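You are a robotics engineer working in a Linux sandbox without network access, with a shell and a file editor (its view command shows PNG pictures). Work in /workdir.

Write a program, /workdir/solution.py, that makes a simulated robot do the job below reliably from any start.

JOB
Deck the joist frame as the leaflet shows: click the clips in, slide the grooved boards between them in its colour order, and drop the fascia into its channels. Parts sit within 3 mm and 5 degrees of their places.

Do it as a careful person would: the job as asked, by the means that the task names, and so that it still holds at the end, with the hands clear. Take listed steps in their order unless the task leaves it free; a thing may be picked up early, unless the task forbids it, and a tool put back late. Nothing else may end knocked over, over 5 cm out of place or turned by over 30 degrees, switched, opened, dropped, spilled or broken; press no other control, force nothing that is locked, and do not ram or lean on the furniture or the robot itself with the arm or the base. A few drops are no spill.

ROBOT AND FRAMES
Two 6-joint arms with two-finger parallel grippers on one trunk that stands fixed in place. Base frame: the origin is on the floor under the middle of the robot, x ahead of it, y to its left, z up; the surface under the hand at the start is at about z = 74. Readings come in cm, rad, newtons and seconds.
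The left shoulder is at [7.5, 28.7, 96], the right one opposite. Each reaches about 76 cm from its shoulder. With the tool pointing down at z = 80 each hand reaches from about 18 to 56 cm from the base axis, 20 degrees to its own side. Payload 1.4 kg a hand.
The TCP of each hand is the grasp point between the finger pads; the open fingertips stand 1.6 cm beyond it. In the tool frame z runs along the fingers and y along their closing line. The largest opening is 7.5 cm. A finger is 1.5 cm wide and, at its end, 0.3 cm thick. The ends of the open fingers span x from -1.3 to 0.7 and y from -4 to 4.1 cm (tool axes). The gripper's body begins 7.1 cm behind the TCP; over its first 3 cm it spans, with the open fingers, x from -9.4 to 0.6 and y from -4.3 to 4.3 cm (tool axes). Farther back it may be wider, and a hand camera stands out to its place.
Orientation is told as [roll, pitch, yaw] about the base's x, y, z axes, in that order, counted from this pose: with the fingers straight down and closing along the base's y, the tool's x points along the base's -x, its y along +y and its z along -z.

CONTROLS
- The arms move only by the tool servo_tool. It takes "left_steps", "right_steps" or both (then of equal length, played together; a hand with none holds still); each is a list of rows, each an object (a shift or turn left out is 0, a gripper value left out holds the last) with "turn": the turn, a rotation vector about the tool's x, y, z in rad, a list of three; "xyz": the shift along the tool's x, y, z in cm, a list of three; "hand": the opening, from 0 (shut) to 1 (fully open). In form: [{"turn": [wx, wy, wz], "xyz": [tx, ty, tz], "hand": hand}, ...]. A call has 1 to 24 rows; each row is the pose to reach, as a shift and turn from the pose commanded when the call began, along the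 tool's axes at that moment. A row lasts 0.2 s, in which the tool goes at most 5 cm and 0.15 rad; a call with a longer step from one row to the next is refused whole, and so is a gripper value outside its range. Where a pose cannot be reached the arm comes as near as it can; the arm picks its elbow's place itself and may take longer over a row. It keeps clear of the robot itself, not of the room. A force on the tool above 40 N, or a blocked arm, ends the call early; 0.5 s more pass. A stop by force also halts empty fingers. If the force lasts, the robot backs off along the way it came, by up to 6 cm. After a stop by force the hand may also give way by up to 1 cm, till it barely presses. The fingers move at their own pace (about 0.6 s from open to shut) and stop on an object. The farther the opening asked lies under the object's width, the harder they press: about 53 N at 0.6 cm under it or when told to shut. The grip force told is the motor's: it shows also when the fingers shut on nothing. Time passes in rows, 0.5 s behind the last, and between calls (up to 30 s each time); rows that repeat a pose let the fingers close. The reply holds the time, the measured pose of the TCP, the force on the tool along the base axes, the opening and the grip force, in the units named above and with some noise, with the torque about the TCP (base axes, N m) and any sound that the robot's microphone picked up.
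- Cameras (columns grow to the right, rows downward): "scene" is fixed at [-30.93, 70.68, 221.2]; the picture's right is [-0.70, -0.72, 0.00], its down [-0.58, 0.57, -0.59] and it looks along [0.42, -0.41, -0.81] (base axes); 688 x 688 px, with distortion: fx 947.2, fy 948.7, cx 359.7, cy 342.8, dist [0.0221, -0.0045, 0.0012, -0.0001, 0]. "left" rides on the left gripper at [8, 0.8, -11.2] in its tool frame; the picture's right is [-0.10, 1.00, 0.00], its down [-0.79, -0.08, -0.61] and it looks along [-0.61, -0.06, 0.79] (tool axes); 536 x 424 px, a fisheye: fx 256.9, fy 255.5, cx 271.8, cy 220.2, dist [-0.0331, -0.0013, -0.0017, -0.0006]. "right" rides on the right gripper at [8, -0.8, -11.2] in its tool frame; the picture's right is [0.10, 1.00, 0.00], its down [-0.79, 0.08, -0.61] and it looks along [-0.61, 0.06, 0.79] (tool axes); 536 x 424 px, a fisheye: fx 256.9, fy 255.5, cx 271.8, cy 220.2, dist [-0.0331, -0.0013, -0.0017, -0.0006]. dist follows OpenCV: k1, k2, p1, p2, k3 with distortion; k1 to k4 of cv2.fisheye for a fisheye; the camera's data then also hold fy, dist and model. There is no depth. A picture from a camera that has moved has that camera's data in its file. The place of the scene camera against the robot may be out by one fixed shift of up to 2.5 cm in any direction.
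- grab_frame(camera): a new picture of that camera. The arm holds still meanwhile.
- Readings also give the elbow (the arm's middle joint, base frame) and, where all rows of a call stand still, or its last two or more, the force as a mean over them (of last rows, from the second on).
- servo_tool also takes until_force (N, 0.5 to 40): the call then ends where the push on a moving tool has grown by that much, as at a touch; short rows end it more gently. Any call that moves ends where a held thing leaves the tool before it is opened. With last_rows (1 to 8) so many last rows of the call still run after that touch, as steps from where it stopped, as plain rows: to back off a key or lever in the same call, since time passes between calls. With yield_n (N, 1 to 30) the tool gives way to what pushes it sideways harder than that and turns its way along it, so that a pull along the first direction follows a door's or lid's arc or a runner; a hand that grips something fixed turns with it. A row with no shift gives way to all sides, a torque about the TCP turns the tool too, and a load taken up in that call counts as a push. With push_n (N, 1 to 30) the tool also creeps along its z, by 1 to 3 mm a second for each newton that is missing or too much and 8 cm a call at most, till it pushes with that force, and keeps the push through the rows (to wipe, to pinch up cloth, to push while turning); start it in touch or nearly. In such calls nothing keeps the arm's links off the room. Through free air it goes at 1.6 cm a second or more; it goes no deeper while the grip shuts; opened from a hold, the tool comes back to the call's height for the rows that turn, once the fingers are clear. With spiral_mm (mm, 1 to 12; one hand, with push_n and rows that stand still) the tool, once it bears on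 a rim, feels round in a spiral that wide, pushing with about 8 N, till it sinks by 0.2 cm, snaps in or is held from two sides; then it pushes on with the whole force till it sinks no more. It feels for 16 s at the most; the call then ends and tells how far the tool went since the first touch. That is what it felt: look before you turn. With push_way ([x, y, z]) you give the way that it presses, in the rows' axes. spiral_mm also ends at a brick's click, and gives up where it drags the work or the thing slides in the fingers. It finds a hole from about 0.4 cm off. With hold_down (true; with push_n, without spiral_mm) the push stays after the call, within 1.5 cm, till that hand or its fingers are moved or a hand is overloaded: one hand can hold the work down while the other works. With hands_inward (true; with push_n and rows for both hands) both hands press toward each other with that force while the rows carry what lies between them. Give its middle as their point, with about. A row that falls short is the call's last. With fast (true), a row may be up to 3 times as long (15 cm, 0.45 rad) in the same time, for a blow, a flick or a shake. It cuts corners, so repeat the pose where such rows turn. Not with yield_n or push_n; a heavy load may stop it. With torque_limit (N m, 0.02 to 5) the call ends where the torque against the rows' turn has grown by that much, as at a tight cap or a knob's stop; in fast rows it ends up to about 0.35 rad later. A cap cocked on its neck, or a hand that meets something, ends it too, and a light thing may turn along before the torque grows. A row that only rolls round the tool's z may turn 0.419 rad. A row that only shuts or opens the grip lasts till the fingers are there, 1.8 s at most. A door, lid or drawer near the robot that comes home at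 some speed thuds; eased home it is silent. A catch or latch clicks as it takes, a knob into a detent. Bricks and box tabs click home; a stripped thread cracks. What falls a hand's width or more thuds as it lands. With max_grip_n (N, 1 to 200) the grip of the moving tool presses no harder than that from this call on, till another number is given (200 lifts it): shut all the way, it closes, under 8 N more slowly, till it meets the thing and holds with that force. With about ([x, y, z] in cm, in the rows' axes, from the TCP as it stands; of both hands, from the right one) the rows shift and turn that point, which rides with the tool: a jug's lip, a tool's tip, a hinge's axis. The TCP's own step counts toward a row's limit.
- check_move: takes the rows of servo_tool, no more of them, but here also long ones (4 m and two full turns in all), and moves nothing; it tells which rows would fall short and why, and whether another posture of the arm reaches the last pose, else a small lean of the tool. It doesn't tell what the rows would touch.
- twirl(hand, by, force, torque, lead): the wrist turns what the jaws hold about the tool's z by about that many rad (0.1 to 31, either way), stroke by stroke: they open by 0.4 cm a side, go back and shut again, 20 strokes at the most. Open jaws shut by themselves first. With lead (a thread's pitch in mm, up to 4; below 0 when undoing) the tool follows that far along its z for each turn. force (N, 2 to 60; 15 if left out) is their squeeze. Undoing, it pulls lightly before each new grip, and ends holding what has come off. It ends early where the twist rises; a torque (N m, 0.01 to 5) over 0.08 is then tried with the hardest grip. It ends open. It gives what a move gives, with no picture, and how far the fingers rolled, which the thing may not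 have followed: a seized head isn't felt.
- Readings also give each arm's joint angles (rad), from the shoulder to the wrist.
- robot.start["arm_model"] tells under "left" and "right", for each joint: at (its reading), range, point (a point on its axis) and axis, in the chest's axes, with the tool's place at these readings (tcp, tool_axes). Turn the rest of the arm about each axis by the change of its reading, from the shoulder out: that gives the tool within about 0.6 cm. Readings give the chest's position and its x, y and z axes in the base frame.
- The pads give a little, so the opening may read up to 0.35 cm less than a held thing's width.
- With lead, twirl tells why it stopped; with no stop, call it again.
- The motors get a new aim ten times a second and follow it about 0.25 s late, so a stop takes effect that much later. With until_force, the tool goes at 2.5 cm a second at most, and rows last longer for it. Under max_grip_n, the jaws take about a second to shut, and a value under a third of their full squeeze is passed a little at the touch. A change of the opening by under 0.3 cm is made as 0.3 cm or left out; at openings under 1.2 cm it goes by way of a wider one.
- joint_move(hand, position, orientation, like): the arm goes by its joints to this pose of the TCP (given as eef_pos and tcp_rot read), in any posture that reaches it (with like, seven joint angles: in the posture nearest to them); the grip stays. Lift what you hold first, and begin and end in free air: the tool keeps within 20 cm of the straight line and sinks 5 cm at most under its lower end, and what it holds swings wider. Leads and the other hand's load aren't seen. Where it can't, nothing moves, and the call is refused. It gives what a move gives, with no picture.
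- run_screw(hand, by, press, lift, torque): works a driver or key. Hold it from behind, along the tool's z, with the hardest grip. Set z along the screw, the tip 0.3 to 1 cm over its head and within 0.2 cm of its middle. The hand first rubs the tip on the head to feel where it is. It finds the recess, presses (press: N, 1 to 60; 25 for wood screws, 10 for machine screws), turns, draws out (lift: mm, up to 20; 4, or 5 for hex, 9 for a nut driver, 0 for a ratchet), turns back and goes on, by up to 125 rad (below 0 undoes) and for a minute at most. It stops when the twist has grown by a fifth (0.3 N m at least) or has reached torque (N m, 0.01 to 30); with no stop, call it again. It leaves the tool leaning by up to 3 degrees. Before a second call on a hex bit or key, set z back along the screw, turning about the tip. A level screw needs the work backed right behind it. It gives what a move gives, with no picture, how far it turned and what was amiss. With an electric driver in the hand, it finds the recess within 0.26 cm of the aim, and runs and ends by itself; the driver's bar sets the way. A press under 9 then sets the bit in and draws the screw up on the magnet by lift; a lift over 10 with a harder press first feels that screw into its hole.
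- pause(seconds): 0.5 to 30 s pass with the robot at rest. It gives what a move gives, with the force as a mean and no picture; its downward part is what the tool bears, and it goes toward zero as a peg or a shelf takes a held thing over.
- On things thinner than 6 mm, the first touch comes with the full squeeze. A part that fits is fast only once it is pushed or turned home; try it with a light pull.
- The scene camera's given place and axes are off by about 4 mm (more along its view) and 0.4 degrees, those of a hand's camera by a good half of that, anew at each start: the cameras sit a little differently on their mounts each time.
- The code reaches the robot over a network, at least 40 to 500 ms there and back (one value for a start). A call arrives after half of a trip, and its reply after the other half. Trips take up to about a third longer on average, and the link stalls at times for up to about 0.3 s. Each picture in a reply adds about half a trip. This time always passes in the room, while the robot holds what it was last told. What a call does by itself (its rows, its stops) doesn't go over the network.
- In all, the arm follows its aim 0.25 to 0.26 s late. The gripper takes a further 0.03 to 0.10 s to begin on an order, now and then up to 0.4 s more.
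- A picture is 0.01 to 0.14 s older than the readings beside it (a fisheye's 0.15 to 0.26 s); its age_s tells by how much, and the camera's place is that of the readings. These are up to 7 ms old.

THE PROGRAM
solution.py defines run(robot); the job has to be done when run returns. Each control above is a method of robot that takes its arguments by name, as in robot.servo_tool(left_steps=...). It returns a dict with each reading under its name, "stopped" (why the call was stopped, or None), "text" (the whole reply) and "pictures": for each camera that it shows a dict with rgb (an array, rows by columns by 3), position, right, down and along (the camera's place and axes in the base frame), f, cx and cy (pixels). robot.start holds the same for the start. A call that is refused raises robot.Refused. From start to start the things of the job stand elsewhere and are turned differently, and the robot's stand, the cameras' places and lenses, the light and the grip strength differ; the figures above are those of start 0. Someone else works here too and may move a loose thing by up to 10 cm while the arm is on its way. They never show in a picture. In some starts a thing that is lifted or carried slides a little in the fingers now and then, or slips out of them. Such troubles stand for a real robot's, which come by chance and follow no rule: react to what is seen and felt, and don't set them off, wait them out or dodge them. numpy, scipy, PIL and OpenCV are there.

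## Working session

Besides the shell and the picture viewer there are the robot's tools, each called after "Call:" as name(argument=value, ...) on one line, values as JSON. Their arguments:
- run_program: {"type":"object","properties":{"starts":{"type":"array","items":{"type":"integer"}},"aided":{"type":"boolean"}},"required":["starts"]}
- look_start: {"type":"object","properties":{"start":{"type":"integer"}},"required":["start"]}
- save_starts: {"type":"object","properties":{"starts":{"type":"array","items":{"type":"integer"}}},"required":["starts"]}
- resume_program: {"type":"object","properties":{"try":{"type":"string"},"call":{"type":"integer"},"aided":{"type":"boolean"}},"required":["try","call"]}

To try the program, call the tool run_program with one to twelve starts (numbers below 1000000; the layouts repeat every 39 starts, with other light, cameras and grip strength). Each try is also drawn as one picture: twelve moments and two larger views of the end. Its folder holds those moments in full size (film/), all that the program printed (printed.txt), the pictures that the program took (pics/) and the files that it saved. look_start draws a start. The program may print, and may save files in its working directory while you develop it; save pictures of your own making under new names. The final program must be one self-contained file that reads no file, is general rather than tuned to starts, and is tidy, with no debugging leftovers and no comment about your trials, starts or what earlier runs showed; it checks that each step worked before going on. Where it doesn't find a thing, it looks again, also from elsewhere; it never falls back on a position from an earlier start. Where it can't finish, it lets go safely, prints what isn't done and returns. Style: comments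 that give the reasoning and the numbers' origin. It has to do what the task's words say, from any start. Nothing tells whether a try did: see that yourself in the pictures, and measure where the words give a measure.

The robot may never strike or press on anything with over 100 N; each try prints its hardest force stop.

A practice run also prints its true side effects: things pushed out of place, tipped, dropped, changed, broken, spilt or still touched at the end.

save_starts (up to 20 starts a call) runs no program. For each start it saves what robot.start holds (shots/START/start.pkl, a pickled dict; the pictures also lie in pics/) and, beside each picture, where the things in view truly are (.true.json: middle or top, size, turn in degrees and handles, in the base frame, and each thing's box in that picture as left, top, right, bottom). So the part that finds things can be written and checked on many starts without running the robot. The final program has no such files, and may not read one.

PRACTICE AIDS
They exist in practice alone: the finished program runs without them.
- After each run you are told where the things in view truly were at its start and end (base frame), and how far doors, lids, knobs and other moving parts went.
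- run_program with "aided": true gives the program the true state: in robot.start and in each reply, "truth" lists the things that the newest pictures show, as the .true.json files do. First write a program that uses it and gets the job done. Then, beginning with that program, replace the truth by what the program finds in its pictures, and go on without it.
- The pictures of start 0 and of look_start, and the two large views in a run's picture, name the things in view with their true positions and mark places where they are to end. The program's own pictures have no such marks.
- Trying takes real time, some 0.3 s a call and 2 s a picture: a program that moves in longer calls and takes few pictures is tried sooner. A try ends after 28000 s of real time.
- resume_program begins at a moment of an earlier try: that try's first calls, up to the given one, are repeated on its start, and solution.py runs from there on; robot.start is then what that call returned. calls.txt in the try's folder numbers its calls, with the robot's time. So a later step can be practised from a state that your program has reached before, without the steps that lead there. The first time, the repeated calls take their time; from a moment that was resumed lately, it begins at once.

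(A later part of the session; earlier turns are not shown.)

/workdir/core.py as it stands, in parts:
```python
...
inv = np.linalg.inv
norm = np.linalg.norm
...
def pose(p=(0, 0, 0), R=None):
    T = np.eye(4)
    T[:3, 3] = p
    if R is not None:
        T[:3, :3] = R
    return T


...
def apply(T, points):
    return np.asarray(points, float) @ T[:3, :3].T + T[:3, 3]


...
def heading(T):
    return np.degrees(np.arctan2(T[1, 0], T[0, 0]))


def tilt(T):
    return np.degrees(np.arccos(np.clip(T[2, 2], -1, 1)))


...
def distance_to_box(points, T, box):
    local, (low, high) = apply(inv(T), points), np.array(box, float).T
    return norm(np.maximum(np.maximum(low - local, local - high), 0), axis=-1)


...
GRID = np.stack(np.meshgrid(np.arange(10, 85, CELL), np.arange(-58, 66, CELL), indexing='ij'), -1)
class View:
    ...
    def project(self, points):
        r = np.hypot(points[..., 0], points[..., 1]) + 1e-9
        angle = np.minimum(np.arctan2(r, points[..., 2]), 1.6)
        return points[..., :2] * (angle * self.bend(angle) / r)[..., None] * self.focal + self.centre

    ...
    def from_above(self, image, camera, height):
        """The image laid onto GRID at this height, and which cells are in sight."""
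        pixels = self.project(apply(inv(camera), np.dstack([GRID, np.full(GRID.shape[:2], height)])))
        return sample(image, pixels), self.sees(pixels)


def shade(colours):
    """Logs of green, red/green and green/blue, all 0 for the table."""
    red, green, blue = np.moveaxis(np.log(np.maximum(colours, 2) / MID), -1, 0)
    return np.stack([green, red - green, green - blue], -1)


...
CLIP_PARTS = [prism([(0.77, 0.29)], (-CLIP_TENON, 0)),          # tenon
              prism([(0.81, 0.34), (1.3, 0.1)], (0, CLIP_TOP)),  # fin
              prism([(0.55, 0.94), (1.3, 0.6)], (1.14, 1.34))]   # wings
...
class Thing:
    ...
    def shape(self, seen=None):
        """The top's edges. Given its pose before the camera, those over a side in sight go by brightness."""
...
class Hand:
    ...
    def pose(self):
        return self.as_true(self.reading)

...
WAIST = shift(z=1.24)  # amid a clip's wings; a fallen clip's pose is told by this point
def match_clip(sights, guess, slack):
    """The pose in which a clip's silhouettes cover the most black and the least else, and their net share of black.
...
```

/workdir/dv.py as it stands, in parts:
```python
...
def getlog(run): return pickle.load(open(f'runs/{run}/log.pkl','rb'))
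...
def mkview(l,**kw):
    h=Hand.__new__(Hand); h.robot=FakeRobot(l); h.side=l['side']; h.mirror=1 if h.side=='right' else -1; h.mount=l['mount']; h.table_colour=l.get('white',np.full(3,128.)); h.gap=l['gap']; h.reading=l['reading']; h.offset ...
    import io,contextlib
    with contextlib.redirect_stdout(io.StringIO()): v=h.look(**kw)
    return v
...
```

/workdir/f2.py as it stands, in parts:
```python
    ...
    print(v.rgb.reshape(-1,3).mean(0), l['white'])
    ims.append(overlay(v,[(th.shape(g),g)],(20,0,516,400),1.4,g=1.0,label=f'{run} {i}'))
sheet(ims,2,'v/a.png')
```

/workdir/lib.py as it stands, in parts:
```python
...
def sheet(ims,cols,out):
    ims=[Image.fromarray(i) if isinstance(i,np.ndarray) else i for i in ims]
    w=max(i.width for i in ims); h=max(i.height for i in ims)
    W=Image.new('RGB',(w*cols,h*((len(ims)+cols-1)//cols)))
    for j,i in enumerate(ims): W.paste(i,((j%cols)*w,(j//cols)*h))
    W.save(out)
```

```bash
cd /workdir && cat src/40_hand.py
```

```text
# ---------------------------------------------------------------------------
# Arms and hands
# ---------------------------------------------------------------------------

JOINTS = [0, 1, 3, 4, 5, 6]  # the third of the seven readings is a dummy
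STIFFNESS = np.array([80, 80, 80, 10, 10, 10])  # N m/rad, as the joints give under a push on the table
ELBOW = 0.6  # rad. The arm is straight at 0.25; bent this far it has 0.8 cm of reach to spare, at 0.9 rad 2.8 cm.
PLAY = np.array([0.012, 0.0, 0.025, 0.025, 0.025, 0.025])  # rad: a little over twice what friction holds each joint back


def camera_pose(picture):
    axes = np.array([picture[name] for name in ('right', 'down', 'along')]).T
    return pose(picture['position'], turned(rotvec(axes)))


class Arm:
    """The arm's kinematics, from the model that the robot gives at the start."""

    def __init__(self, start, side):
        model = start['arm_model'][side]
        chest = pose(start['chest position'], np.array(start['chest axes']).T)
        self.home = np.array(model['at'])[JOINTS]
        self.axes = np.array(model['axis'])[JOINTS] @ chest[:3, :3].T
        self.axes /= norm(self.axes, axis=1, keepdims=True)
        self.pivots = apply(chest, np.array(model['point'])[JOINTS])
        self.limits = np.array(model['range'])[JOINTS].T
        self.tool = chest @ pose(model['tcp'], turned(rotvec(np.array(model['tool_axes']).T)))

    def forward(self, joints):
        """Tool pose and its Jacobian."""
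        T, axes, pivots = np.eye(4), [], []
        for axis, pivot, R in zip(self.axes, self.pivots, turned(self.axes * (joints - self.home)[:, None])):
            axes.append(T[:3, :3] @ axis)
            pivots.append(apply(T, pivot))
            T = T @ pose(pivot - R @ pivot, R)
        T = T @ self.tool
        return T, np.vstack([np.cross(axes, T[:3, 3] - pivots).T, np.transpose(axes)])

    def solve(self, target, joints=None):
        """Joint angles for a tool pose, or None if it is out of reach."""
        joints = self.home if joints is None else joints
        scale = np.array([1, 1, 1, 20, 20, 20.0])  # a radian counts like the hand's length
        for _ in range(40):
            T, J = self.forward(joints)
            miss = np.r_[target[:3, 3] - T[:3, 3], rotvec(target[:3, :3] @ T[:3, :3].T)] * scale
            if norm(miss) < 0.005:
                return joints
            J = J * scale[:, None]
            step = J.T @ np.linalg.solve(J @ J.T + 0.2 * np.eye(6), miss)
            joints = np.clip(joints + step * min(1, 0.4 / np.abs(step).max()), *self.limits)
        return None

    def allows(self, joints, elbow):
        """A solution with the elbow still bent by that much (rad) and no joint at its stop."""
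        return joints is not None and joints[2] > elbow and \
            np.all(joints > self.limits[0] + 0.06) and np.all(joints < self.limits[1] - 0.06)


class Hand:
    """One hand. Poses given to it are true ones: `offset` and `twist` turn readings into them."""

    def __init__(self, robot, side):
        self.robot, self.side = robot, side
        self.mirror = 1 if side == 'right' else -1
        self.arm = Arm(robot.start, side)
        self.offset, self.twist = np.zeros(3), np.eye(3)
        self.table_colour = np.array([140.0, 128.0, 110.0])  # a first guess: the room's light is warm
        self.sounds = set()  # heard during its calls
        self.load = None  # the width of what it holds
        self.cargo = np.zeros((0, 3))  # points on that, if it is long (tool axes)
        self.note(robot.start)
        self.aim = self.reading
        self.first_picture = robot.start['pictures'][side]
        self.mount = self.given_mount = inv(self.reading) @ camera_pose(self.first_picture)

    def note(self, reply):
        R = Rotation.from_euler('xyz', reply[self.side + '_tcp_rot']).as_matrix() @ DOWN
        self.reading = pose(reply[self.side + '_eef_pos'], R)
        self.joints = np.array(reply[self.side + '_joint angles'])[JOINTS]
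        self.force = np.array(reply[self.side + '_wrist_force'])
        self.gap = reply[self.side + '_finger_gap']
        self.reply = reply
        self.sounds.update(sound for sound in ('snap', 'pop') if re.search(f'heard.*{sound}', reply['text']))

    @property
    def pose(self):
        return self.as_true(self.reading)

    @property
    def camera(self):
        return self.pose @ self.mount

    def as_true(self, T):
        return pose(T[:3, 3] + self.offset, self.twist @ T[:3, :3])

    def as_read(self, T):
        return pose(T[:3, 3] - self.offset, self.twist.T @ T[:3, :3])

    def correct(self, true_camera, reading=None):
        """Take over where a picture showed the camera to be (at an earlier reading, if given)."""
        T, reading = true_camera @ inv(self.mount), self.reading if reading is None else reading
        self.offset = T[:3, 3] - reading[:3, 3]
        self.twist = turned(rotvec(T[:3, :3] @ reading[:3, :3].T))

    def reaches(self, T, elbow=ELBOW):
        return self.arm.allows(self.arm.solve(self.as_read(T)), elbow)

    def strain(self, T, elbow=ELBOW):
        """What a pose costs: infinite out of reach, and something where the arm is stretched or its wrist wound up."""
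        joints = self.arm.solve(self.as_read(T))
        if not self.arm.allows(joints, elbow):
            return np.inf
        spare = min((joints - self.arm.limits[0]).min(), (self.arm.limits[1] - joints).min())
        return 5 * max(0, 1.1 - joints[2]) + 25 * max(0, 0.85 - joints[2]) + 10 * max(0, 0.25 - spare)

    def off_body(self, T, gap):
        """Least distance of the hand and its load from the robot's body, which the robot judges by the readings."""
        balls = hand_hull(self.mirror, gap)
        if self.load:
            balls = np.vstack([balls, np.pad(self.cargo, ((0, 0), (0, 1)))])
        return min((distance_to_box(apply(self.as_read(T), balls[:, :3]), np.eye(4), box) - balls[:, 3]).min() for box in ROBOT_BOXES)

    def drawn_in(self, T):
        """The pose, drawn towards the shoulder until the elbow is well bent."""
        inward = (self.arm.pivots[0] - T[:3, 3]) * (1, 1, 0)
        steps = (pose(inward / norm(inward) * step) @ T for step in range(8))
        return next((step for step in steps if self.reaches(step, 0.75)), T)

    def detour(self, start, end):
        """Poses to pass on the way, if a straight line would run a joint into its stop: those of a move by the joints."""
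        first, last = (self.arm.solve(self.as_read(T)) for T in (start, end))
        joints, parts = first, np.arange(1, 6) / 6
        for part in parts:
            if joints is not None:
                joints = self.arm.solve(self.as_read(between(start, end, part)), joints)
                joints = joints if self.arm.allows(joints, 0.3) else None
        if first is None or last is None or (joints is not None and np.abs(joints - last).max() < 1):
            return []
        vias = [self.as_true(self.arm.forward(first + part * (last - first))[0]) for part in parts]
        print('   DETOUR')  #DBG
        return [pose((*T[:2, 3], between(start, end, part)[2, 3]), T[:3, :3]) for T, part in zip(vias, parts)]

    def crossing(self, start, end):
        """Poses to pass between these two. A long load that turns close by would hit the robot, so it is taken further out."""
        for out in range(0, 16, 2):
            way = [shift(out) @ start, *self.detour(shift(out) @ start, shift(out) @ end), shift(out) @ end]
            if all(self.off_body(between(a, b, part), self.gap) > 0 for a, b in zip(way, way[1:]) for part in np.arange(1, 8) / 8):
                if out: print('   OUT', out)  #DBG
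                return way if out else way[1:-1]
        return self.detour(start, end)

    def told(self, words):
        return words in self.reply['text']

    def send(self, aims, gap=None, **options):
        """One call through these commanded poses; tells whether it ran to its end."""
        rows = []
        for aim in aims:
            step = inv(self.aim) @ aim
            rows.append({'xyz': step[:3, 3].tolist(), 'turn': rotvec(step).tolist()})
            if gap is not None:
                rows[-1]['hand'] = gap / FULL_GAP
        self.note(self.robot.servo_tool(**{self.side + '_steps': rows}, **options))
        # A call that is cut short leaves the command where the tool stands.
        whole = not self.reply['stopped'] and not self.told('out of reach') and not self.told('now the measured')
        self.aim = aims[-1] if whole else self.reading
        extra = [t for t in self.reply['text'].split('\n') if not t.startswith(('left_', 'right_', 'time_s', 'chest', 'left joints', 'right joints'))]  #DBG
        print(f"   {self.side[0]} t={self.reply['time_s']} n={len(rows)} at {self.pose[:3, 3]} lag {self.reading[:3, 3] - aims[-1][:3, 3]} F {self.force} gap {self.gap}/{self.reply[self.side + '_gripper_force']:.0f} { {k: v for k, v in options.items() if k != 'push_way'} or ''} {extra or ''}")  #DBG
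        if self.told('heard') and not self.told('heard: snap'): print('!', self.reply['time_s'], [t for t in extra if 'heard' in t])  #DBG
        if self.told('out of reach'):  # the arm is still swinging from its sudden halt
            self.note({**self.robot.pause(seconds=1.0), 'text': self.reply['text'], 'stopped': self.reply['stopped']})
            self.aim = self.reading
        if self.load and self.gap < 0.55 * self.load:
            self.load = None
            raise Slip(f'what the {self.side} hand held has slipped out')
        return whole

    def follow(self, aims, gap=None, pace=4.5, rest=1, **options):
        """Go through commanded poses in straight lines at up to `pace` cm a row, then rest some rows.

        The arms are springy and would swing on after a sudden stop, so each leg is eased in and out.
        """
        rows, last = [], self.aim
        for aim in aims:
            way, turn = aim[:3, 3] - last[:3, 3], rotvec(aim[:3, :3] @ last[:3, :3].T)
            count = int(np.ceil(np.pi / 2 * max(norm(way) / pace, norm(turn) / 0.14, 1e-6)))
            rows += [between(last, aim, part) for part in (1 - np.cos(np.pi * np.arange(1, count + 1) / count)) / 2]
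            last = aim
        rows += [last] * rest
        calls = np.array_split(np.arange(len(rows)), (len(rows) + 23) // 24)
        return all(self.send(rows[call[0]:call[-1] + 1], gap, **options) for call in calls)

    def move(self, *targets, **options):
        return self.follow([self.as_read(T) for T in targets], **options)

    def miss(self, target, point):
        """Shift and turn that would bring `point` (tool axes) to where it is with the tool at the target."""
        return ((target - self.pose) @ point)[:3, 3], rotvec(target[:3, :3] @ self.pose[:3, :3].T)

    def aimed_off(self, target, point, askew):
        """The command plus what the tool misses. A turn under `askew` (rad) would only be lost in the wrist's friction."""
        way, turn = self.miss(target, point)
        turn = turned(turn * (norm(turn) >= askew))
        return pose(self.aim[:3, 3] + way - (turn - np.eye(3)) @ self.pose[:3, :3] @ point[:3, 3], turn @ self.aim[:3, :3])

    def settle(self, target, within=0.1, tries=3, above=0.15, askew=0.015, point=shift()):
        """Joint friction leaves the tool some millimetres off its command, so aim off by what is missing.

        It is content with `point` `within` this distance sideways, up to `above` too high or low, and `askew`.
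        """
        for attempt in range(tries + 1):
            way, turn = self.miss(target, point)
            if norm(way[:2]) < within and abs(way[2]) < above and norm(turn) < askew:
                return True
            # Friction accounts for a centimetre; a tool that lags more is up against something.
            blocked = attempt and norm(self.aim[:3, 3] - self.reading[:3, 3]) > 1.8
            if attempt == tries or blocked or not self.follow([self.aimed_off(target, point, askew)], pace=1.5):
                return False

    def come_down(self, aim):
        """Reach a command from above, with each joint already turning the way that it turns to go further down.

        Friction then holds every joint back alike each time, and the tool goes on down without swerving.
        """
        joints = self.arm.solve(aim, self.joints)
        if joints is None:
            raise Setback(f'the {self.side} arm does not reach that far')
        rates = np.linalg.solve(self.arm.forward(joints)[1], (0, 0, -1, 0, 0, 0))
        run_up = shift(z=2.5) @ self.arm.forward(joints - np.where(rates > -0.001, PLAY, -PLAY))[0]
        self.follow([shift(z=1.5) @ self.aim, run_up, run_up, aim], pace=1.2, rest=2)

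    def bent(self, T, point, forces):
        """Commands with which the tool at T (as read) pushes straight down through a point (tool axes) with these forces.

        The wrist is far softer than the shoulder, so a command that just sinks would push askew.
        Instead each joint is told to turn as far as the load would bend it.
        """
        joints = self.arm.solve(T, self.joints)
        joints = self.joints if joints is None else joints
        free, J = self.arm.forward(joints)
        bend = J.T @ np.r_[-UP, np.cross(free[:3, :3] @ point, -UP)] / 100 / STIFFNESS
        return [T @ inv(free) @ self.arm.forward(joints + bend * force)[0] for force in forces]

    def press(self, point, force):
        """Push down until the force has grown by this much; the command goes half as far again, for the joints' friction."""
        before = self.aim
        aims = self.bent(before, point, np.arange(1, 25) / 16 * force)
        self.send(aims, until_force=force)
        if not self.reply['stopped']:
            last_row = re.search(r'the arm can: row (\d+)', self.reply['text'])
            self.aim = aims[int(last_row[1]) - 1 if last_row else -1]
            self.follow([before])

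    def slide(self, way, **options):
        """Shift the command by this much along the base's axes."""
        return self.follow([pose(way) @ self.aim], **options)

    def grip(self, gap):
        self.load = None
        self.send([self.aim] * 3, gap)

    def view(self, picture, gap):
        """A picture of this hand's camera with the hand's own parts masked."""
        view, to_camera = View(picture, self.table_colour), inv(self.mount)
        for side, lines in finger_lines(self.mirror, gap):
            for part in (slice(0, 2), slice(1, None)):
                view.cover(apply(to_camera, np.vstack([line[part] for line in lines])))
            root = ((-5, 0.6), side * (gap / 2 + np.array([0.25, 2.4])), (-7.5, -5))
            view.cover(apply(to_camera, corners(root)))
        # The rack and the body behind it, in slices, since the fisheye bends their edge.
        for y in np.arange(-4.8, 4, 1.6):
            view.cover(apply(to_camera, corners(((0, 0.7), (y, y + 1.6), (-14, -6.5)))))
        return view

    def look(self, masked=True):
        """A picture taken at rest: it is a quarter of a second old, so a swinging hand would be misplaced."""
        for _ in range(3):
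            picture = self.robot.grab_frame(camera=self.side)['pictures'][self.side]
            moved = norm((self.reading @ self.given_mount)[:3, 3] - picture['position'])
            if moved < 0.22:
                break
            print('   swinging', moved)  #DBG
            self.note(self.robot.pause(seconds=0.5))
        view = self.view(picture, self.gap) if masked else View(picture, self.table_colour)
        LOG.append(dict(side=self.side, picture=picture, reading=self.reading, pose=self.pose, mount=self.mount, white=self.table_colour, gap=self.gap, t=self.reply['time_s'], truth=getattr(self.robot, 'truth', None)))  #DBG
        print(f'   pic {len(LOG) - 1} {self.side}')  #DBG
        return view

    def calibrate(self):
        """The camera sits some 2 mm off its given place; its view of the open fingers tells how."""
        view = self.look(masked=False)
        # Turned about the camera, so that the slack stays a shift of 2 mm and a turn of 0.2 degrees.
        shape = finger_shape(self.mirror, self.gap)
        shape.points = shape.points - self.mount[:3, 3]
        to_eye = pose(self.mount[:3, 3])
        fit = search(view, shape, inv(self.mount) @ to_eye, (0.2, 0.2, 0.2, 0.2, 0.2, 0.2), radius=10)
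        print('calib', self.side, fit.share, fit.count, show(to_eye @ inv(fit.T)))  #DBG
        if fit.share > 0.6:
            self.mount = to_eye @ inv(fit.T)
        return fit.share > 0.6
```

```bash
cd /workdir && cat src/20_vision.py
```

```text
# ---------------------------------------------------------------------------
# Seeing: the edges of a known shape are fitted to a hand camera's picture
# ---------------------------------------------------------------------------

# Colour mixes in which a thing's top face stands out from its sides and the table.
WOOD = (1.0, 0.0, -0.45)
LIGHT = (0.5, 0.35, 0.15)
RED = (1.2, -1.0, -0.2)
WARM = (1.5, 0.0, -1.2)  # the grey board is as bright as the table, but a sixth richer in red against blue
HUE_WEIGHTS = np.float32([1, 2, 2])  # for the three parts of a shade
MID = 128.0              # pictures are scaled so that the table has this value in all three colours

# The table within the arms' reach, in cells as wide as two pixels are from a lookout.
CELL = 0.4
GRID = np.stack(np.meshgrid(np.arange(10, 85, CELL), np.arange(-58, 66, CELL), indexing='ij'), -1)


class View:
    """One fisheye picture, with a mask of the pixels that the hand does not cover."""

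    def __init__(self, picture, table_colour):
        self.rgb = picture['rgb']
        self.colour = cv2.GaussianBlur(self.rgb * np.float32(MID / table_colour), (0, 0), 0.7)
        self.focal = np.array([picture['f'], picture['fy']])
        self.centre = np.array([picture['cx'], picture['cy']])
        self.dist = np.array(picture['dist'], float)
        self.free = np.zeros(self.rgb.shape[:2], np.uint8)
        # The lens draws a disc of about one focal length in radius.
        cv2.circle(self.free, tuple(int(c) for c in self.centre), int(0.99 * picture['f']), 1, -1)
        self.free[:3] = self.free[-3:] = 0
        self.blocks = []  # (pose before the camera, boxes) of other things that may stand in the way

    def bend(self, angle):
        a2, k = angle * angle, self.dist
        return 1 + a2 * (k[0] + a2 * (k[1] + a2 * (k[2] + a2 * k[3])))

    def project(self, points):
        r = np.hypot(points[..., 0], points[..., 1]) + 1e-9
        angle = np.minimum(np.arctan2(r, points[..., 2]), 1.6)
        return points[..., :2] * (angle * self.bend(angle) / r)[..., None] * self.focal + self.centre

    def rays(self, pixels):
        xy = (np.asarray(pixels, float) - self.centre) / self.focal
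        r = norm(xy, axis=-1, keepdims=True) + 1e-9
        angle = r
        for _ in range(6):
            angle = r / self.bend(angle)
        return np.concatenate([xy * np.sin(angle) / r, np.cos(angle)], axis=-1)

    def cover(self, points, margin=4):
        """Mask the convex outline of these points (camera frame) and a margin in pixels."""
        pairs = (points[:, None] + points[None]).reshape(-1, 3) / 2  # straight edges bulge in a fisheye
        hull = cv2.convexHull(self.project(pairs).astype(np.int32))
        cv2.fillConvexPoly(self.free, hull, 0)
        cv2.polylines(self.free, [hull], True, 0, 2 * margin + 1)

    def sees(self, pixels):
        return sample(self.free, pixels, cv2.INTER_NEAREST) > 0

    def shows(self, points):
        """Which of these points (camera frame) are in sight."""
        seen = self.sees(self.project(points))
        for T, boxes in self.blocks:
            seen &= ~behind(apply(inv(T), points), inv(T)[:3, 3], boxes)
        return seen

    def mix(self, tint):
        return self.colour @ np.float32(tint)

    def from_above(self, image, camera, height):
        """The image laid onto GRID at this height, and which cells are in sight."""
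        pixels = self.project(apply(inv(camera), np.dstack([GRID, np.full(GRID.shape[:2], height)])))
        return sample(image, pixels), self.sees(pixels)


def shade(colours):
    """Logs of green, red/green and green/blue, all 0 for the table."""
    red, green, blue = np.moveaxis(np.log(np.maximum(colours, 2) / MID), -1, 0)
    return np.stack([green, red - green, green - blue], -1)


def sample(image, pixels, how=cv2.INTER_LINEAR):
    flat = np.asarray(pixels, np.float32).reshape(-1, 2)
    n = len(flat)
    grid = np.resize(flat, (n // 1000 + 1, 1000, 2))  # remap takes no side over 32767
    values = cv2.remap(image, grid, None, how).reshape((-1,) + image.shape[2:])[:n]
    return values.reshape(np.shape(pixels)[:-1] + image.shape[2:])


class Shape:
    """Sample points on a rigid thing's edges, and the boxes that can hide them.

    An edge is (start, end, bright, count); `bright` points from the edge into
    the side that looks brighter in `tint`.
    """

    def __init__(self, edges, tint, solids=()):
        points, along, bright = [], [], []
        for a, b, side, count in edges:
            a, b = np.array(a, float), np.array(b, float)
            for t in (np.arange(count) + 0.5) / count:
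                points.append(a + t * (b - a))
                along.append((b - a) / norm(b - a))
                bright.append(side)
        self.points, self.along, self.bright = np.array(points), np.array(along), np.array(bright, float)
        self.tint, self.solids = tint, list(solids)
        self.tints = np.tile(tint, (len(points), 1))  # per sample, for edges that show in another mix

    def only(self, keep):
        self.points, self.along, self.bright, self.tints = (a[keep] for a in (self.points, self.along, self.bright, self.tints))
        return self

    def outline(self, view, T):
        """Pixels of the samples, their normals towards the bright side, and which are in sight."""
        pixels = view.project(apply(T, self.points))
        along = view.project(apply(T, self.points + 0.02 * self.along)) - pixels
        normals = along[:, ::-1] * [-1, 1] / (norm(along, axis=1, keepdims=True) + 1e-9)
        side = view.project(apply(T, self.points + 0.02 * self.bright)) - pixels
        normals *= np.sign((normals * side).sum(1, keepdims=True) + 1e-12)
        return pixels, normals, view.shows(apply(T, self.points)) & ~behind(self.points, inv(T)[:3, 3], self.solids)


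def silhouette(view, T, parts, spacing=0.12):
    """The outline of a dark thing made of convex parts, as it shows from about this pose."""
    flats = [view.project(apply(T, part)).astype(np.float32) for part in parts]
    hulls = [cv2.convexHull(flat, returnPoints=False).ravel() for flat in flats]
    eye, edges = inv(T)[:3, 3], []
    for part, hull in zip(parts, hulls):
        for a, b in zip(part[hull], part[np.roll(hull, 1)]):
            out = np.cross(b - a, a - eye)
            out *= np.sign(out @ (a - part.mean(0))) / norm(out)
            # Blur rounds the corners, so the last millimetre at either end is left out.
            length = norm(np.cross(b - a, a - eye)) / norm(a - eye)
            if length > 0.25:
                trim = (b - a) * 0.08 / length
                edges.append((a + trim, b - trim, out, max(1, round((length - 0.16) / spacing))))
    shape = Shape(edges, LIGHT)
    outside = view.project(apply(T, shape.points + 0.08 * shape.bright))
    keep = [all(cv2.pointPolygonTest(flat[hull], tuple(pixel), False) < 0 for flat, hull in zip(flats, hulls))
            for pixel in outside]
    return shape.only(keep)


def behind(points, eye, boxes):
    """Which points are hidden from the eye by one of the boxes (shrunk so their own edges show)."""
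    way = eye - points
    way[np.abs(way) < 1e-9] = 1e-9
    hidden = np.zeros(len(points), bool)
    for box in boxes:
        low, high = np.array(box, float).T
        a, b = (low + 0.03 - points) / way, (high - 0.03 - points) / way
        enter, leave = np.minimum(a, b).max(1), np.maximum(a, b).min(1)
        hidden |= (leave > np.maximum(enter, 0)) & (enter < 1)
    return hidden


def edge_offsets(image, tints, pixels, normals, reach, weak=0.06):
    """Offset in pixels along each normal to the clearest dark-to-bright step, and whether there is one."""
    steps = np.arange(-reach - 1.5, reach + 1.51, 0.5)
    across = normals[:, ::-1] * [-1.2, 1.2]
    lines = pixels[:, None] + steps[None, :, None] * normals[:, None]
    colours = sum(sample(image, lines + k * across[:, None], cv2.INTER_CUBIC) for k in (-1, 0, 1)) / 3
    profile = (colours * tints[:, None]).sum(2)
    rise, steps = profile[:, 4:] - profile[:, :-4], steps[2:-2]
    mid = rise[:, 1:-1]
    peaks = (mid >= rise[:, :-2]) & (mid >= rise[:, 2:]) & (mid > weak * (np.abs(profile[:, 3:-3]) + 25))
    merit = np.where(peaks, np.sqrt(np.abs(mid)) * np.exp(-0.5 * (steps[1:-1] / reach) ** 2), 0)
    rows, k = np.arange(len(pixels)), merit.argmax(1) + 1
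    a, b, c = rise[rows, k - 1], rise[rows, k], rise[rows, k + 1]
    return steps[k] + 0.25 * (a - c) / np.minimum(a - 2 * b + c, -1e-6), merit.max(1) > 0


def nudged(T, step):
    return T @ pose(step[:3], turned(step[3:]))


class Fit:
    """A shape's pose in the camera frame; `share` of the `count` samples in sight lie on an edge."""

    def __init__(self, T, share, count):
        self.T, self.share, self.count = T, share, count

    def hits(self):
        return self.share * self.count

    def merit(self):
        """A sample off the edges weighs twice as much against it, or a part half out of sight would be drawn into the picture."""
        return (3 * self.share - 2) * self.count


def refine(view, shape, guess, slack, reaches=(6, 4, 3, 2, 2), start=None):
    """Gauss-Newton fit of a pose to the picture's edges.

    `slack` holds the expected errors of the guess along (cm) and about
    (degrees) the shape's own axes; they settle what the edges leave open.
    """
    prior = 1 / np.r_[slack[:3], np.radians(slack[3:])] ** 2
    T = guess if start is None else start
    for reach in reaches:
        pixels, normals, seen = shape.outline(view, T)
        offsets, found = edge_offsets(view.colour, shape.tints, pixels, normals, reach)
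        slope = np.stack([((view.project(apply(T, shape.points + 0.01 * axis)) - pixels) * normals).sum(1) / 0.01
                          for axis in np.eye(3)], 1)
        J = np.hstack([slope, np.cross(shape.points, slope)])
        drift = inv(guess) @ T
        drift = np.r_[drift[:3, 3], rotvec(drift)]
        step = np.zeros(6)
        for scale in (reach, reach / 2, reach / 4, reach / 4):
            # Edges are good to about 0.5 px; far outliers count next to nothing.
            weight = (seen & found) / (1 + ((offsets - J @ step) / scale) ** 2) ** 2 / 0.5 ** 2
            step = np.linalg.solve(J.T @ (weight[:, None] * J) + np.diag(prior), J.T @ (weight * offsets) - prior * drift)
        T = nudged(T, step)
    hits = seen & found & (np.abs(offsets - J @ step) < 0.9)
    return Fit(T, hits.sum() / max(seen.sum(), 1), int(seen.sum()))


def search(view, shape, guess, slack, radius=24, starts=1):
    """Like refine, but first slides the outline over the picture by up to `radius` pixels.

    Further starts are drawn from the slack, for guesses that are off in scale or turn too.
    """
    tints, kinds = np.unique(shape.tints, axis=0, return_inverse=True)
    images = [cv2.GaussianBlur(view.mix(tint), (0, 0), 1.5) for tint in tints]
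    slopes = [np.dstack(np.gradient(image)[::-1]) / (np.abs(image)[..., None] + 25) * view.free[..., None] for image in images]
    span = np.arange(-radius, radius + 1, 2.0)
    slides = np.stack(np.meshgrid(span, span), -1).reshape(-1, 2)
    draws = np.random.default_rng(0).normal(size=(starts, 6)) * np.r_[slack[:3], np.radians(slack[3:])]
    draws[0] = 0
    fits = []
    for draw in draws:
        T = nudged(guess, draw)
        pixels, normals, seen = shape.outline(view, T)
        if seen.sum() < 8:
            continue
        merit = 0
        for kind, slope in enumerate(slopes):
            own = seen & (kinds.ravel() == kind)
            merit += np.tanh((sample(slope, pixels[own] + slides[:, None]) * normals[own]).sum(2) / 0.04).sum(1)
        pixels = pixels[seen]
        slide = slides[np.argmax(merit * (1 - 0.1 * (slides ** 2).sum(1) / radius ** 2))]
        before, after = view.rays(pixels.mean(0)), view.rays(pixels.mean(0) + slide)
        T = pose((after - before) * norm(apply(T, shape.points[seen].mean(0)))) @ T
        fits.append(refine(view, shape, guess, slack, (8, 6, 4, 3, 2, 2), T))
    return max(fits, key=Fit.hits, default=Fit(guess, 0.0, 0))


def box_outline(thing, T):
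    """The edges of a box-shaped thing that show when it stands like this before the camera."""
    size, groove = thing.size, thing.groove
    half, axes, edges = np.array(size) / 2 - thing.inset, np.eye(3), []
    middle = -size[2] / 2 * axes[2]
    eye = inv(T)[:3, 3] - middle
    for a, b, c in ((0, 1, 2), (0, 2, 1), (1, 2, 0)):
        for sa, sb in ((1, 1), (1, -1), (-1, 1), (-1, -1)):
            spot, run = sa * half[a] * axes[a] + sb * half[b] * axes[b], (half[c] - 0.15) * axes[c]
            way = eye - spot
            # How wide the two faces look (rad; below 0 when turned away). One of under 4 px blurs into its edge.
            widths = np.array([sa * way[a] * size[b], sb * way[b] * size[a]]) / (way @ way)
            if widths.max() > 0 and not 0 < widths.min() < 0.015:
                inward = np.cross(run, way) / norm(np.cross(run, way))
                edges.append((middle + spot - run, middle + spot + run, inward * np.sign(-inward @ spot), int(np.clip(4 * size[c], 6, 45))))
    if (abs(eye[1]) - half[1]) * size[2] / (eye @ eye) > 0.03:
        side, end = np.sign(eye[1]) * half[1], half[0] - 0.15
        edges += [((-end, side, z), (end, side, z), (0, 0, lip), 25) for z, lip in zip(groove, (-1, 1))]
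    return Shape(edges, LIGHT)


def track(view, thing, guess, slack):
    """Fit a box against any background: its edges are where its own hue gives way to any other colour.

    Poses are drawn from the slack, then ever closer round the best ones, and the last are refined.
    """
    def own(shades):
        # The hue of its top, give or take 0.2. On its sides that deepens, and the wood's glow makes it yellower.
        off = shades[..., 1:] - np.clip(shades[..., 1:], thing.colour[1:], 2.5 * thing.colour[1:] + (0, 0.5))
        return np.exp(-(norm(off, axis=-1) / 0.27) ** 4)

    spread, draw = np.r_[slack[:3], np.radians(slack[3:])], np.random.default_rng(0).normal
    shape, best = box_outline(thing, guess), np.zeros((1, 6))
    _, normals, seen = shape.outline(view, guess)
    blocked = ~seen & view.sees(view.project(apply(guess, shape.points)))
    for scale, width, keep in ((1, 4, 40), (0.4, 3, 20), (0.2, 2.5, 10), (0.1, 2, 4)):
        shades = cv2.GaussianBlur(shade(view.colour), (0, 0), width / 3)
        tries = np.vstack([best, np.resize(best, (2000, 6)) + scale * draw(size=(2000, 6))])
        moves = tries * spread
        pixels = view.project(apply(guess, shape.points @ turned(moves[:, 3:]).transpose(0, 2, 1) + moves[:, None, :3]))
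        inside, outside = (sample(shades, pixels + way * normals) for way in (width, -width))
        steps = np.tanh(norm((inside - outside) * HUE_WEIGHTS, axis=-1) / 0.2) * own(inside)
        # A sample out of sight counts like a doubtful edge, and a far-fetched pose has to be clearly better.
        merit = np.where(view.sees(pixels) & ~blocked, steps, 0.5).mean(1)
        best = tries[np.argsort(0.004 * (tries ** 2).sum(1) - merit)[:keep]]
    fits = []
    for move in best * spread:
        T = nudged(guess, move)
        for reaches in ((3, 2), (2, 2)):
            shape = box_outline(thing, T)
            pixels, normals, _ = shape.outline(view, T)
            inside, outside = (sample(view.colour, pixels + way * normals) for way in (2.5, -2.5))
            change = inside - outside
            change = 3 * change - 2 * change.mean(1, keepdims=True)  # hue counts threefold: grain and shadows leave it alone
            distinct = (norm((shade(inside) - shade(outside)) * HUE_WEIGHTS, axis=1) > 0.05) & (own(shade(inside)) > 0.3)
            shape.tints = distinct[:, None] * change / (norm(change, axis=1, keepdims=True) + 1e-9)
            fit = refine(view, shape, guess, slack, reaches, T)
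            T = fit.T
        fits.append(fit)
    return max(fits, key=Fit.hits)


def sweep(view, camera, height, shape, yaws, cues=(), keep=1):
    """Level poses anywhere on the table at which the shape's top edges show best, with their merits.

    A cue is a rating of colours, and points at one height on the thing whose colours it should rate highly.
    """
    top, seen = view.from_above(view.mix(shape.tint), camera, height)
    top = cv2.GaussianBlur(top, (0, 0), 1.0)
    slope = np.dstack(np.gradient(top)) / (np.abs(top)[..., None] + 25)
    slope *= (cv2.erode(seen.astype(np.uint8), np.ones((3, 3))) / (norm(slope, axis=2) + 0.03))[..., None]
    on_top = np.abs(shape.points[:, 2]) < 0.01
    points, inward = shape.points[on_top], shape.bright[on_top]
    reach = int(norm(points, axis=1).max() / CELL) + 2

    def summed(image, spots, weights):
        kernel = np.zeros((2 * reach + 1, 2 * reach + 1), np.float32)
        np.add.at(kernel, tuple(np.round(spots[:, :2] / CELL).astype(int).T + reach), weights)
        return cv2.filter2D(image.astype(np.float32), -1, kernel, borderType=cv2.BORDER_CONSTANT) / len(spots)

    cues = [(np.multiply(*view.from_above(rate(view.colour).astype(np.float32), camera, height + spots[0, 2])), spots)
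            for rate, spots in cues]
    merits = []
    for yaw in yaws:
        T, merit = spin(yaw=yaw), 0
        for axis in (0, 1):
            merit += summed(slope @ T[:2, axis], apply(T, points), inward[:, axis])
        for ratings, spots in cues:
            merit = np.maximum(merit, 0) * summed(ratings, apply(T, spots), 1)
        merits.append(merit)
    best, which, found = np.max(merits, 0), np.argmax(merits, 0), []
    for _ in range(keep):
        cell = np.unravel_index(best.argmax(), best.shape)
        found.append((best[cell], shift(*GRID[cell], height) @ spin(yaw=yaws[which[cell]])))
        best[norm(GRID - GRID[cell], axis=2) < 2] = -1
    return found
```

```bash
cd /workdir && cat x17.py q12.py q13.py dv.py s7.py ed.py; python s7.py | tail -40
```

```text
def drop(room, frac, height):
    c = Clipper(room); slot = SLOTS[4 + int(os.getcwd().split('_start')[-1]) % 4]
    source, hand, lean, target = c.route(slot); c.take(source, hand, lean)
    a = hand.pose; b = c.slot_pose(target) @ shift(z=4.5) @ inv(c.held); b = shift(-4 * (frac > .7) * -1) @ b
    T = between(a, b, frac); T[2, 3] = height
    before = between(a, b, max(0, frac - .1)); before[2, 3] = height
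    room.go(hand, before, height=height); hand.load = None
    hand.send([hand.as_read(between(before, T, p)) for p in (.25, .5, .75, 1)], 3.5); hand.grip(3.5)
    return hand.pose[:3, 3]
def job(room):
    room.survey(); n = int(os.getcwd().split('_start')[-1]); rng = np.random.default_rng(n)
    for frac in (1, .5 + .3 * (n % 2), .2, 0):
        try: spot = drop(room, frac, 88 if frac > .3 else rng.uniform(83, 87))
        except Setback as e: print('!', e); continue
        g = Gleaner(room); s = g.overlook(spot)
        LOG[-1].update(spot=spot, n=len(s))
    print('!', [(t['centre'], t['tilt']) for t in LOG[-1]['truth'] if t['name'] == 'black deck clip' and abs(t['centre'][2] - 76.6) + t['tilt'] > .15])
def run(robot): dev_run(robot, job)
from dv import *
ims=[]
for run in ('055_start300','055_start309','055_start313'):
    L=getlog(run)
    idx=[i for i,l in enumerate(L) if 'spot' in l]
    print(run,[(i,L[i]['n'],L[i]['side']) for i in idx])
    for i in (idx[0],idx[3]):
        v=mkview(L[i]); im=overlay(v,[],(20,0,516,424),1.0,label=f'{run[9:]} {i}')
        b=(blackness(v.colour)*L[i]['free'])[::-1,::-1][:,20:516]
        im[...,0]=np.clip(im[...,0]+b*120,0,255); ims.append(im)
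sheet(ims,3,'v/a.png')
from dv import *
import glob
A=[];B=[]
for run in sorted(glob.glob('runs/055*')):
    L=getlog(run[5:]); a=[];b=[]
    for l in L:
        if 'free' not in l: continue
        v=mkview(l); S=shade(v.colour); free=l['free'].copy(); 
        for t in l['truth']:
            if t['name']=='black deck clip':
                c=apply(inv(l['camera']),t['centre']); p=v.project(c).astype(int); r=int(2.6*256/norm(c))
                hid=behind(apply(inv(l['frame']),[t['centre']]),apply(inv(l['frame']),l['camera'][:3,3]),FRAME_SOLIDS)[0]
                if v.sees(p[None])[0] and not hid and 5<p[0]<530 and 5<p[1]<418: a.append(S[p[1]-2:p[1]+3,p[0]-2:p[0]+3].reshape(-1,3))
                cv2.circle(free,tuple(map(int,p)),r,0,-1)
        ys,xs=np.nonzero(free); rays=v.rays(np.c_[xs,ys])@l['camera'][:3,:3].T
        P=l['camera'][:3,3]+rays*((76-l['camera'][2,3])/np.minimum(rays[:,2],-1e-3))[:,None]
        ok=distance_to_box(P,l['frame'],BENCH)==0
        b.append(S[ys[ok],xs[ok]][::7])
    a=np.vstack(a);b=np.vstack(b); A.append(a);B.append(b)
    print(run[9:],'clip',np.quantile(a,[.05,.5,.9],axis=0).T.ravel())
A=np.vstack(A);B=np.vstack(B)
ge=np.arange(-2.4,-.39,.2); be=np.arange(-.3,1.21,.15)
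for M,n in((A,'clip'),(B,'other')):
    print(n,be); H=np.histogram2d(M[:,0],M[:,2],[ge,be])[0]/len(M)*1000
    for g,h in zip(ge,H): print(f'{g:.1f}',np.round(h).astype(int))
from core import *
from PIL import Image
from lib import sheet
def getlog(run): return pickle.load(open(f'runs/{run}/log.pkl','rb'))
class FakeRobot:
    def __init__(s,l): s.l=l
    def grab_frame(s,camera): return {'pictures':{camera:s.l['picture']}}
def mkview(l,**kw):
    h=Hand.__new__(Hand); h.robot=FakeRobot(l); h.side=l['side']; h.mirror=1 if h.side=='right' else -1; h.mount=l['mount']; h.table_colour=l.get('white',np.full(3,128.)); h.gap=l['gap']; h.reading=l['reading']; h.offset=np.zeros(3); h.twist=np.eye(3); h.reply={'time_s':0}; h.given_mount=inv(l['reading'])@camera_pose(l['picture'])
    import io,contextlib
    with contextlib.redirect_stdout(io.StringIO()): v=h.look(**kw)
    return v
def overlay(v,items,box=None,k=3,g=1.4,mask=False,label=None):
    im=(255*(v.rgb/255.)**(1/g)).astype(np.uint8)
    if mask: im[v.free==0]=(im[v.free==0]*.6+np.array([0,0,100])*.4).astype(np.uint8)
    im=cv2.resize(im,None,fx=k,fy=k,interpolation=cv2.INTER_CUBIC)
    for shape,T in items:
        px,n,seen=shape.outline(v,T)
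        for (u,w),s in zip(px,seen):
            if abs(u)<2000 and abs(w)<2000: cv2.circle(im,(int((u+.5)*k),int((w+.5)*k)),1,(0,255,255) if s else (255,0,0),-1)
    if box is not None: im=im[int(box[1]*k):int(box[3]*k),int(box[0]*k):int(box[2]*k)]
    im=np.ascontiguousarray(im[::-1,::-1])
    if label is not None: cv2.putText(im,str(label),(5,20),0,.6,(0,0,255),2)
    return im
import glob,re
seen=set(); n=set()
for f in sorted(glob.glob('runs/*/trace.txt')):
    L=open(f).read().split('\n'); last=''; st=f.split('start')[1][:-10]; hops=0
    if any(l.startswith('HOP') for l in L): n.add(st)
    for i,l in enumerate(L):
        if l.startswith(('HOP','FETCH','RELOCATE')): last=l; hops+=1; k=i
        if l.startswith('Setback') and 'slipped' in l:
            print(f[5:-10],hops,last[:44],'+%d'%sum(' t=' in x for x in L[k:i]),'|',L[i-1][3:60] if ' t=' in L[i-1] else L[i-2][3:60])
print(len(n))
def P(f): return 'src/'+(f if f.endswith('.py') else f+'.py')
def sub(f,a,b,n=1):
    s=open(P(f)).read(); assert s.count(a)>=1,(f,a); assert n!=1 or s.count(a)==1,(f,a,s.count(a)); open(P(f),'w').write(s.replace(a,b))
def cut(f,a,z,b):
    """replace from start of a up to (not including) z"""
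    s=open(P(f)).read(); assert s.count(a)==1,(f,a,s.count(a)); i=s.index(a); j=s.index(z,i+1) if z else len(s); open(P(f),'w').write(s[:i]+b+s[j:])
020_start3 2 FETCH fascia right 3 (0.0, 0) (0.0, 0) +9 | r t=43.7 n=4 at [ 23.75 -26.45  83.82] lag [ 0.19 -0.13 -
023_start21 12 FETCH beige board left 1 (np.float64(2.39005 +8 | l t=466.6 n=22 at [53.29 27.56 85.77] lag [29.26 32.61  1
031_start12 14 RELOCATE grey board left 5 3.452875263399214 +10 | l t=562.4 n=13 at [60.71 27.94 85.77] lag [11.53  2.17  6
031_start4 14 FETCH beige board left 4 (np.float64(1.17673 +9 | l t=537.3 n=22 at [55.65 42.76 85.52] lag [27.31 32.85  1
036_start47 12 RELOCATE fascia right 3 2.860586948036958 [- +12 | r t=550.6 n=12 at [ 34.99 -22.09  84.02] lag [-0.42 -0.48
037_start57 13 FETCH fascia right 3 (0.0, 0) (np.float64(0. +6 | r t=726.5 n=4 at [ 29.67 -27.97  83.93] lag [-0.49 -0.16 
037_start66 16 FETCH fascia right 3 (0.0, 0) (np.float64(0. +6 | r t=807.0 n=4 at [ 37.49 -21.7   83.68] lag [ 0.13  0.02 
038_start10 4 HOP ('slot', (-5.0, -9.6)) left 45 (5.0, 3.2 +8 | l t=143.8 n=11 at [61.97  8.08 88.44] lag [-0.41 -0.08  1
038_start10 17 FETCH beige board left 5 (0.3, 0) (0.3, 0) +7 | l t=734.9 n=20 at [53.31 33.46 86.19] lag [19.99 28.38  1
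038_start18 12 FETCH beige board left 2 (np.float64(2.24196 +12 | l t=565.5 n=21 at [54.86 33.83 84.95] lag [26.12 33.96  0
038_start9 14 FETCH grey board left 0 (np.float64(5.137023 +6 | l t=490.3 n=15 at [41.97 34.53 85.51] lag [18.02 13.29  1
039_start78 15 FETCH beige board left 2 (np.float64(1.34681 +9 | l t=608.3 n=20 at [52.13 36.82 86.15] lag [23.06 31.78  1
039_start78 17 FETCH red board left 2 (1.2, 0) (np.float64( +7 | l t=716.6 n=18 at [31.42 28.43 86.47] lag [ 2.57 29.79  2
039_start78 19 FETCH fascia right 5 (1.0, 0) (np.float64(1. +9 | r t=824.5 n=10 at [ 35.05 -21.39  91.72] lag [-7.39 -2.27
039_start80 9 RELOCATE fascia right 3 1.2908910769939042 [ +7 | r t=356.1 n=11 at [ 26.83 -27.28  84.27] lag [-0.42 -0.37
039_start85 16 RELOCATE fascia right 3 3.335007458599013 [- +8 | r t=687.6 n=12 at [ 29.11 -16.94  87.97] lag [-0.26  0.07
040_start78 18 FETCH red board left 2 (1.2, 0) (np.float64( +6 | l t=771.3 n=4 at [32.1  29.43 79.03] lag [ 0.68 -0.   -0.
048_start57 1 FETCH fascia left 3 (np.float64(3.6801907853 +7 | l t=348.2 n=15 at [41.43 -0.19 88.71] lag [  1.81 -11.97 
049_start3 1 FETCH fascia left 3 (np.float64(3.6801907853 +7 | l t=226.7 n=4 at [31.6   5.06 83.74] lag [-0.12 -0.05 -0.
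051_start214 16 FETCH beige board left 2 (1.2, 0) (1.2, 0) +8 | l t=620.4 n=20 at [49.16 38.78 86.08] lag [ 9.73 15.99 -0
051_start217 5 HOP ('seat', (2.5, 5.7)) right 30 (-5.0, 9.6 +6 | r t=193.4 n=18 at [ 45.74 -22.53  87.12] lag [  8.16 -32.
052_start225 11 FETCH beige board left 0 (2.2, 0) (np.float6 +8 | l t=461.9 n=20 at [44.   42.02 78.66] lag [10.54 13.44 -8
052_start235 13 FETCH grey board left 3 (0.7, 0) (np.float64 +9 | l t=513.3 n=14 at [42.93 24.11 85.85] lag [ 3.53  3.61 -0
053_start226 14 FETCH fascia left 3 (np.float64(0.3802152603 +11 | l t=724.5 n=24 at [ 29.29 -13.95  88.88] lag [  0.78 -26.
053_start241 16 RELOCATE fascia right 3 4.468494121526625 [- +9 | r t=796.8 n=9 at [ 34.95 -17.11  84.24] lag [-0.36  0.19 
053_start245 17 FETCH fascia right 4 (0.5, 0) (np.float64(1. +8 | r t=775.8 n=23 at [ 38.29 -31.87  83.79] lag [-2.6  -1.76
98
```

```bash
cd /workdir && cat > q14.py <<'E'
from dv import *
import glob,time,sys
def jet(colours):
    green, red, yellow = np.moveaxis(shade(colours), -1, 0)
    return np.clip((-0.7 - green - 1.6 * np.maximum(yellow - 0.05, 0)) / 0.35, 0, 1) * (red < 0.35)
def blobs(sights):
    best=[]
    for h in np.arange(75,81.6,.8):
        prod=1
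        for view,camera,black in sights:
            top,seen=view.from_above(np.maximum(black,0),camera,h)
            blob=cv2.GaussianBlur(top,(0,0),2)-1.0*cv2.GaussianBlur(top,(0,0),6)
            prod=prod*np.maximum(blob,0)
        best.append(np.sqrt(prod))
    return np.array(best)
ims=[]
for run in sys.argv[1:]:
    L=getlog('055_start'+run)
    for i,l in enumerate(L):
        if 'spot' not in l or l['n']!=2: continue
        sights=[]
        for m in L[i-1:i+1]:
            v=mkview(m); v.free=m['free']; sights.append((v,m['camera'],((2*jet(v.colour)-1)*v.free).astype(np.float32)))
        tr=[t for t in l['truth'] if t['name']=='black deck clip' and abs(t['centre'][2]-76.6)+t['tilt']>.15]
        t=min(tr,key=lambda t:norm(np.array(t['centre'][:2])-l['spot'][:2]))
        B=blobs(sights); B[:,norm(GRID-t['centre'][:2],axis=2)>3]=0
        k=np.unravel_index(B.argmax(),B.shape); p=np.r_[GRID[k[1:]],75+.8*k[0]]
        t0=time.time(); T,sh=match_clip(sights,pose(p),(0.6,180)); c=apply(T,(0,0,-.64))
        B2=blobs(sights)
        for u in l['truth']:
            if u['name']=='black deck clip': B2[:,norm(GRID-u['centre'][:2],axis=2)<3.5]=0
        B2[:,distance_to_box(np.dstack([GRID,np.full(GRID.shape[:2],76)]),l['frame'],((-28,14),(-50,40),(-8,6)))>0]=0
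        k2=np.unravel_index(B2.argmax(),B2.shape)
        print(run,i,'fr',apply(inv(l['frame']),c).round(1),'blob %.2f other %.2f'%(B.max(),B2.max()),apply(inv(l['frame']),np.r_[GRID[k2[1:]],75+.8*k2[0]]).round(0),'share %.2f'%sh,'err',(c-t['centre']).round(1),'tilt %.0f/%.0f yaw %.0f/%.0f'%(tilt(T),t['tilt'],heading(T)%180,t['yaw']%180),'%.1fs'%(time.time()-t0))
        for v,cam,b in sights:
            px=v.project(apply(inv(cam),c)).astype(int); im=(255*(v.rgb/255.)**(1/1.5)).astype(np.uint8); im=cv2.resize(im,None,fx=2,fy=2,interpolation=cv2.INTER_CUBIC)
            for part in CLIP_PARTS:
                cv2.polylines(im,[cv2.convexHull((2*v.project(apply(inv(cam)@T@inv(WAIST),part))+.5).astype(np.int32))],True,(0,255,255),1)
            im=np.pad(im,((200,200),(200,200),(0,0)))[2*px[1]+130:2*px[1]+270,2*px[0]+130:2*px[0]+270][::-1,::-1].copy()
            cv2.putText(im,f'{run} {i}',(2,12),0,.4,(255,0,0),1); ims.append(im)
sheet(ims,8,'v/a.png')
E
python q14.py 300 303 306 309 313 317
```

```text
300 7 fr [ 3.4 -5.8 -3.7] blob 0.16 other 0.30 [ -8. -11.  -4.] share -0.70 err [ 3.7  0.3 -0.5] tilt 86/0 yaw 2/88 0.6s
300 11 fr [ -3.8 -15.9  -2.8] blob 0.55 other 0.35 [ -4. -10.   2.] share 0.81 err [0.  0.5 0.4] tilt 155/0 yaw 146/78 0.6s
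300 15 fr [ -4.4 -25.4  -1.6] blob 0.42 other 0.40 [-2. -9.  1.] share 0.41 err [ 0.3  0.1 -0.4] tilt 15/0 yaw 164/73 0.6s
300 20 fr [-12.2 -28.4  -3.7] blob 0.32 other 0.55 [ -2. -10.   0.] share 0.29 err [-0.1  0.8  0.5] tilt 147/74 yaw 9/99 0.6s
303 7 fr [-0.4 -8.8 -3. ] blob 0.49 other 0.05 [ -4. -10.   2.] share 0.64 err [-0.  -0.2  1.2] tilt 117/74 yaw 137/44 0.6s
303 11 fr [ -2.8 -14.9  -3.1] blob 0.42 other 0.31 [-10.  12.  -4.] share 0.51 err [0.  0.  0.1] tilt 7/0 yaw 3/95 0.6s
303 15 fr [ -6.1 -28.3  -2.3] blob 0.32 other 0.12 [ -5. -18.   2.] share 0.15 err [ 0.2  0.3 -1.1] tilt 10/0 yaw 14/105 0.6s
303 19 fr [ -5.7 -27.2  -2.3] blob 0.15 other 0.31 [  3. -37.  -1.] share -0.12 err [ 0.6  1.4 -1.1] tilt 94/0 yaw 77/105 0.6s
306 7 fr [ 2.2 -5.5 -3.1] blob 0.08 other 0.18 [-10. -11.  -3.] share -0.87 err [3.4 0.4 0.1] tilt 86/0 yaw 176/89 0.6s
306 11 fr [-11.2 -20.7  -4.5] blob 0.62 other 0.29 [ -4. -10.   2.] share 0.83 err [ 0.2  0.1 -0.3] tilt 70/74 yaw 30/114 0.6s
306 15 fr [ -7.  -26.3  -2.1] blob 0.43 other 0.22 [ -4. -50.   0.] share 0.44 err [ 0.7 -0.  -0.9] tilt 20/0 yaw 165/74 0.6s
306 19 fr [ -5.4 -33.2  -1.4] blob 0.30 other 0.35 [ -2. -10.   1.] share 0.28 err [ 1.5 -0.5  0.3] tilt 109/90 yaw 5/69 0.6s
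309 7 fr [-0.8 -2.4 -3.7] blob 0.59 other 0.32 [ 9. 20. -4.] share 0.85 err [0.3 0.3 0.1] tilt 140/118 yaw 79/89 0.6s
309 11 fr [-0.3 -1.  -5.1] blob 0.55 other 0.38 [-10.  12.  -4.] share 0.72 err [ 0.8  0.1 -0.9] tilt 82/74 yaw 28/90 0.6s
309 15 fr [-13.  -25.1  -4.2] blob 0.22 other 0.44 [-2. -5. -2.] share 0.52 err [-0.3  0.2 -0.5] tilt 69/90 yaw 25/69 0.6s
309 19 fr [ -8.4 -40.   -6.3] blob 0.27 other 0.49 [-1. -5. -2.] share 0.18 err [ 0.2 -0.6 -2.1] tilt 6/74 yaw 13/106 0.6s
313 7 fr [  2.2 -10.3  -4.9] blob 0.17 other 0.23 [ 1. 10. -4.] share -0.29 err [ 3.1 -2.9 -0.7] tilt 63/74 yaw 137/87 0.6s
313 11 fr [ 1.3 -8.7 -3.9] blob 0.32 other 0.35 [  1. -10.  -4.] share 0.32 err [ 2.1 -1.7 -0.7] tilt 108/180 yaw 148/148 0.6s
313 15 fr [ -4.1 -23.4  -2. ] blob 0.46 other 0.38 [-1.  0. -1.] share 0.45 err [ 0.9  0.1 -0.8] tilt 20/0 yaw 172/83 0.6s
313 19 fr [ -2.5 -26.7  -2.5] blob 0.47 other 0.36 [-1.  0. -2.] share 0.64 err [ 1.1  0.3 -0.3] tilt 69/74 yaw 121/179 0.6s
317 7 fr [-0.2  1.3 -4.6] blob 0.55 other 0.40 [ 7. 20. -4.] share 0.74 err [ 0.2 -0.1 -0.4] tilt 70/74 yaw 176/86 0.6s
317 11 fr [-0.3 -5.8 -3.9] blob 0.44 other 0.42 [ 8. 19. -3.] share 0.48 err [ 1.  -0.3 -0.7] tilt 23/0 yaw 141/78 0.6s
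317 15 fr [ -5.6 -24.9  -1.6] blob 0.25 other 0.49 [-2. -2. -1.] share 0.08 err [ 0.2 -0.1 -0.4] tilt 8/0 yaw 142/54 0.6s
317 19 fr [ -6.1 -29.4  -3.4] blob 0.24 other 0.36 [-2. -2. -2.] share 0.12 err [ 0.8  0.4 -1.2] tilt 16/74 yaw 134/51 0.6s
```

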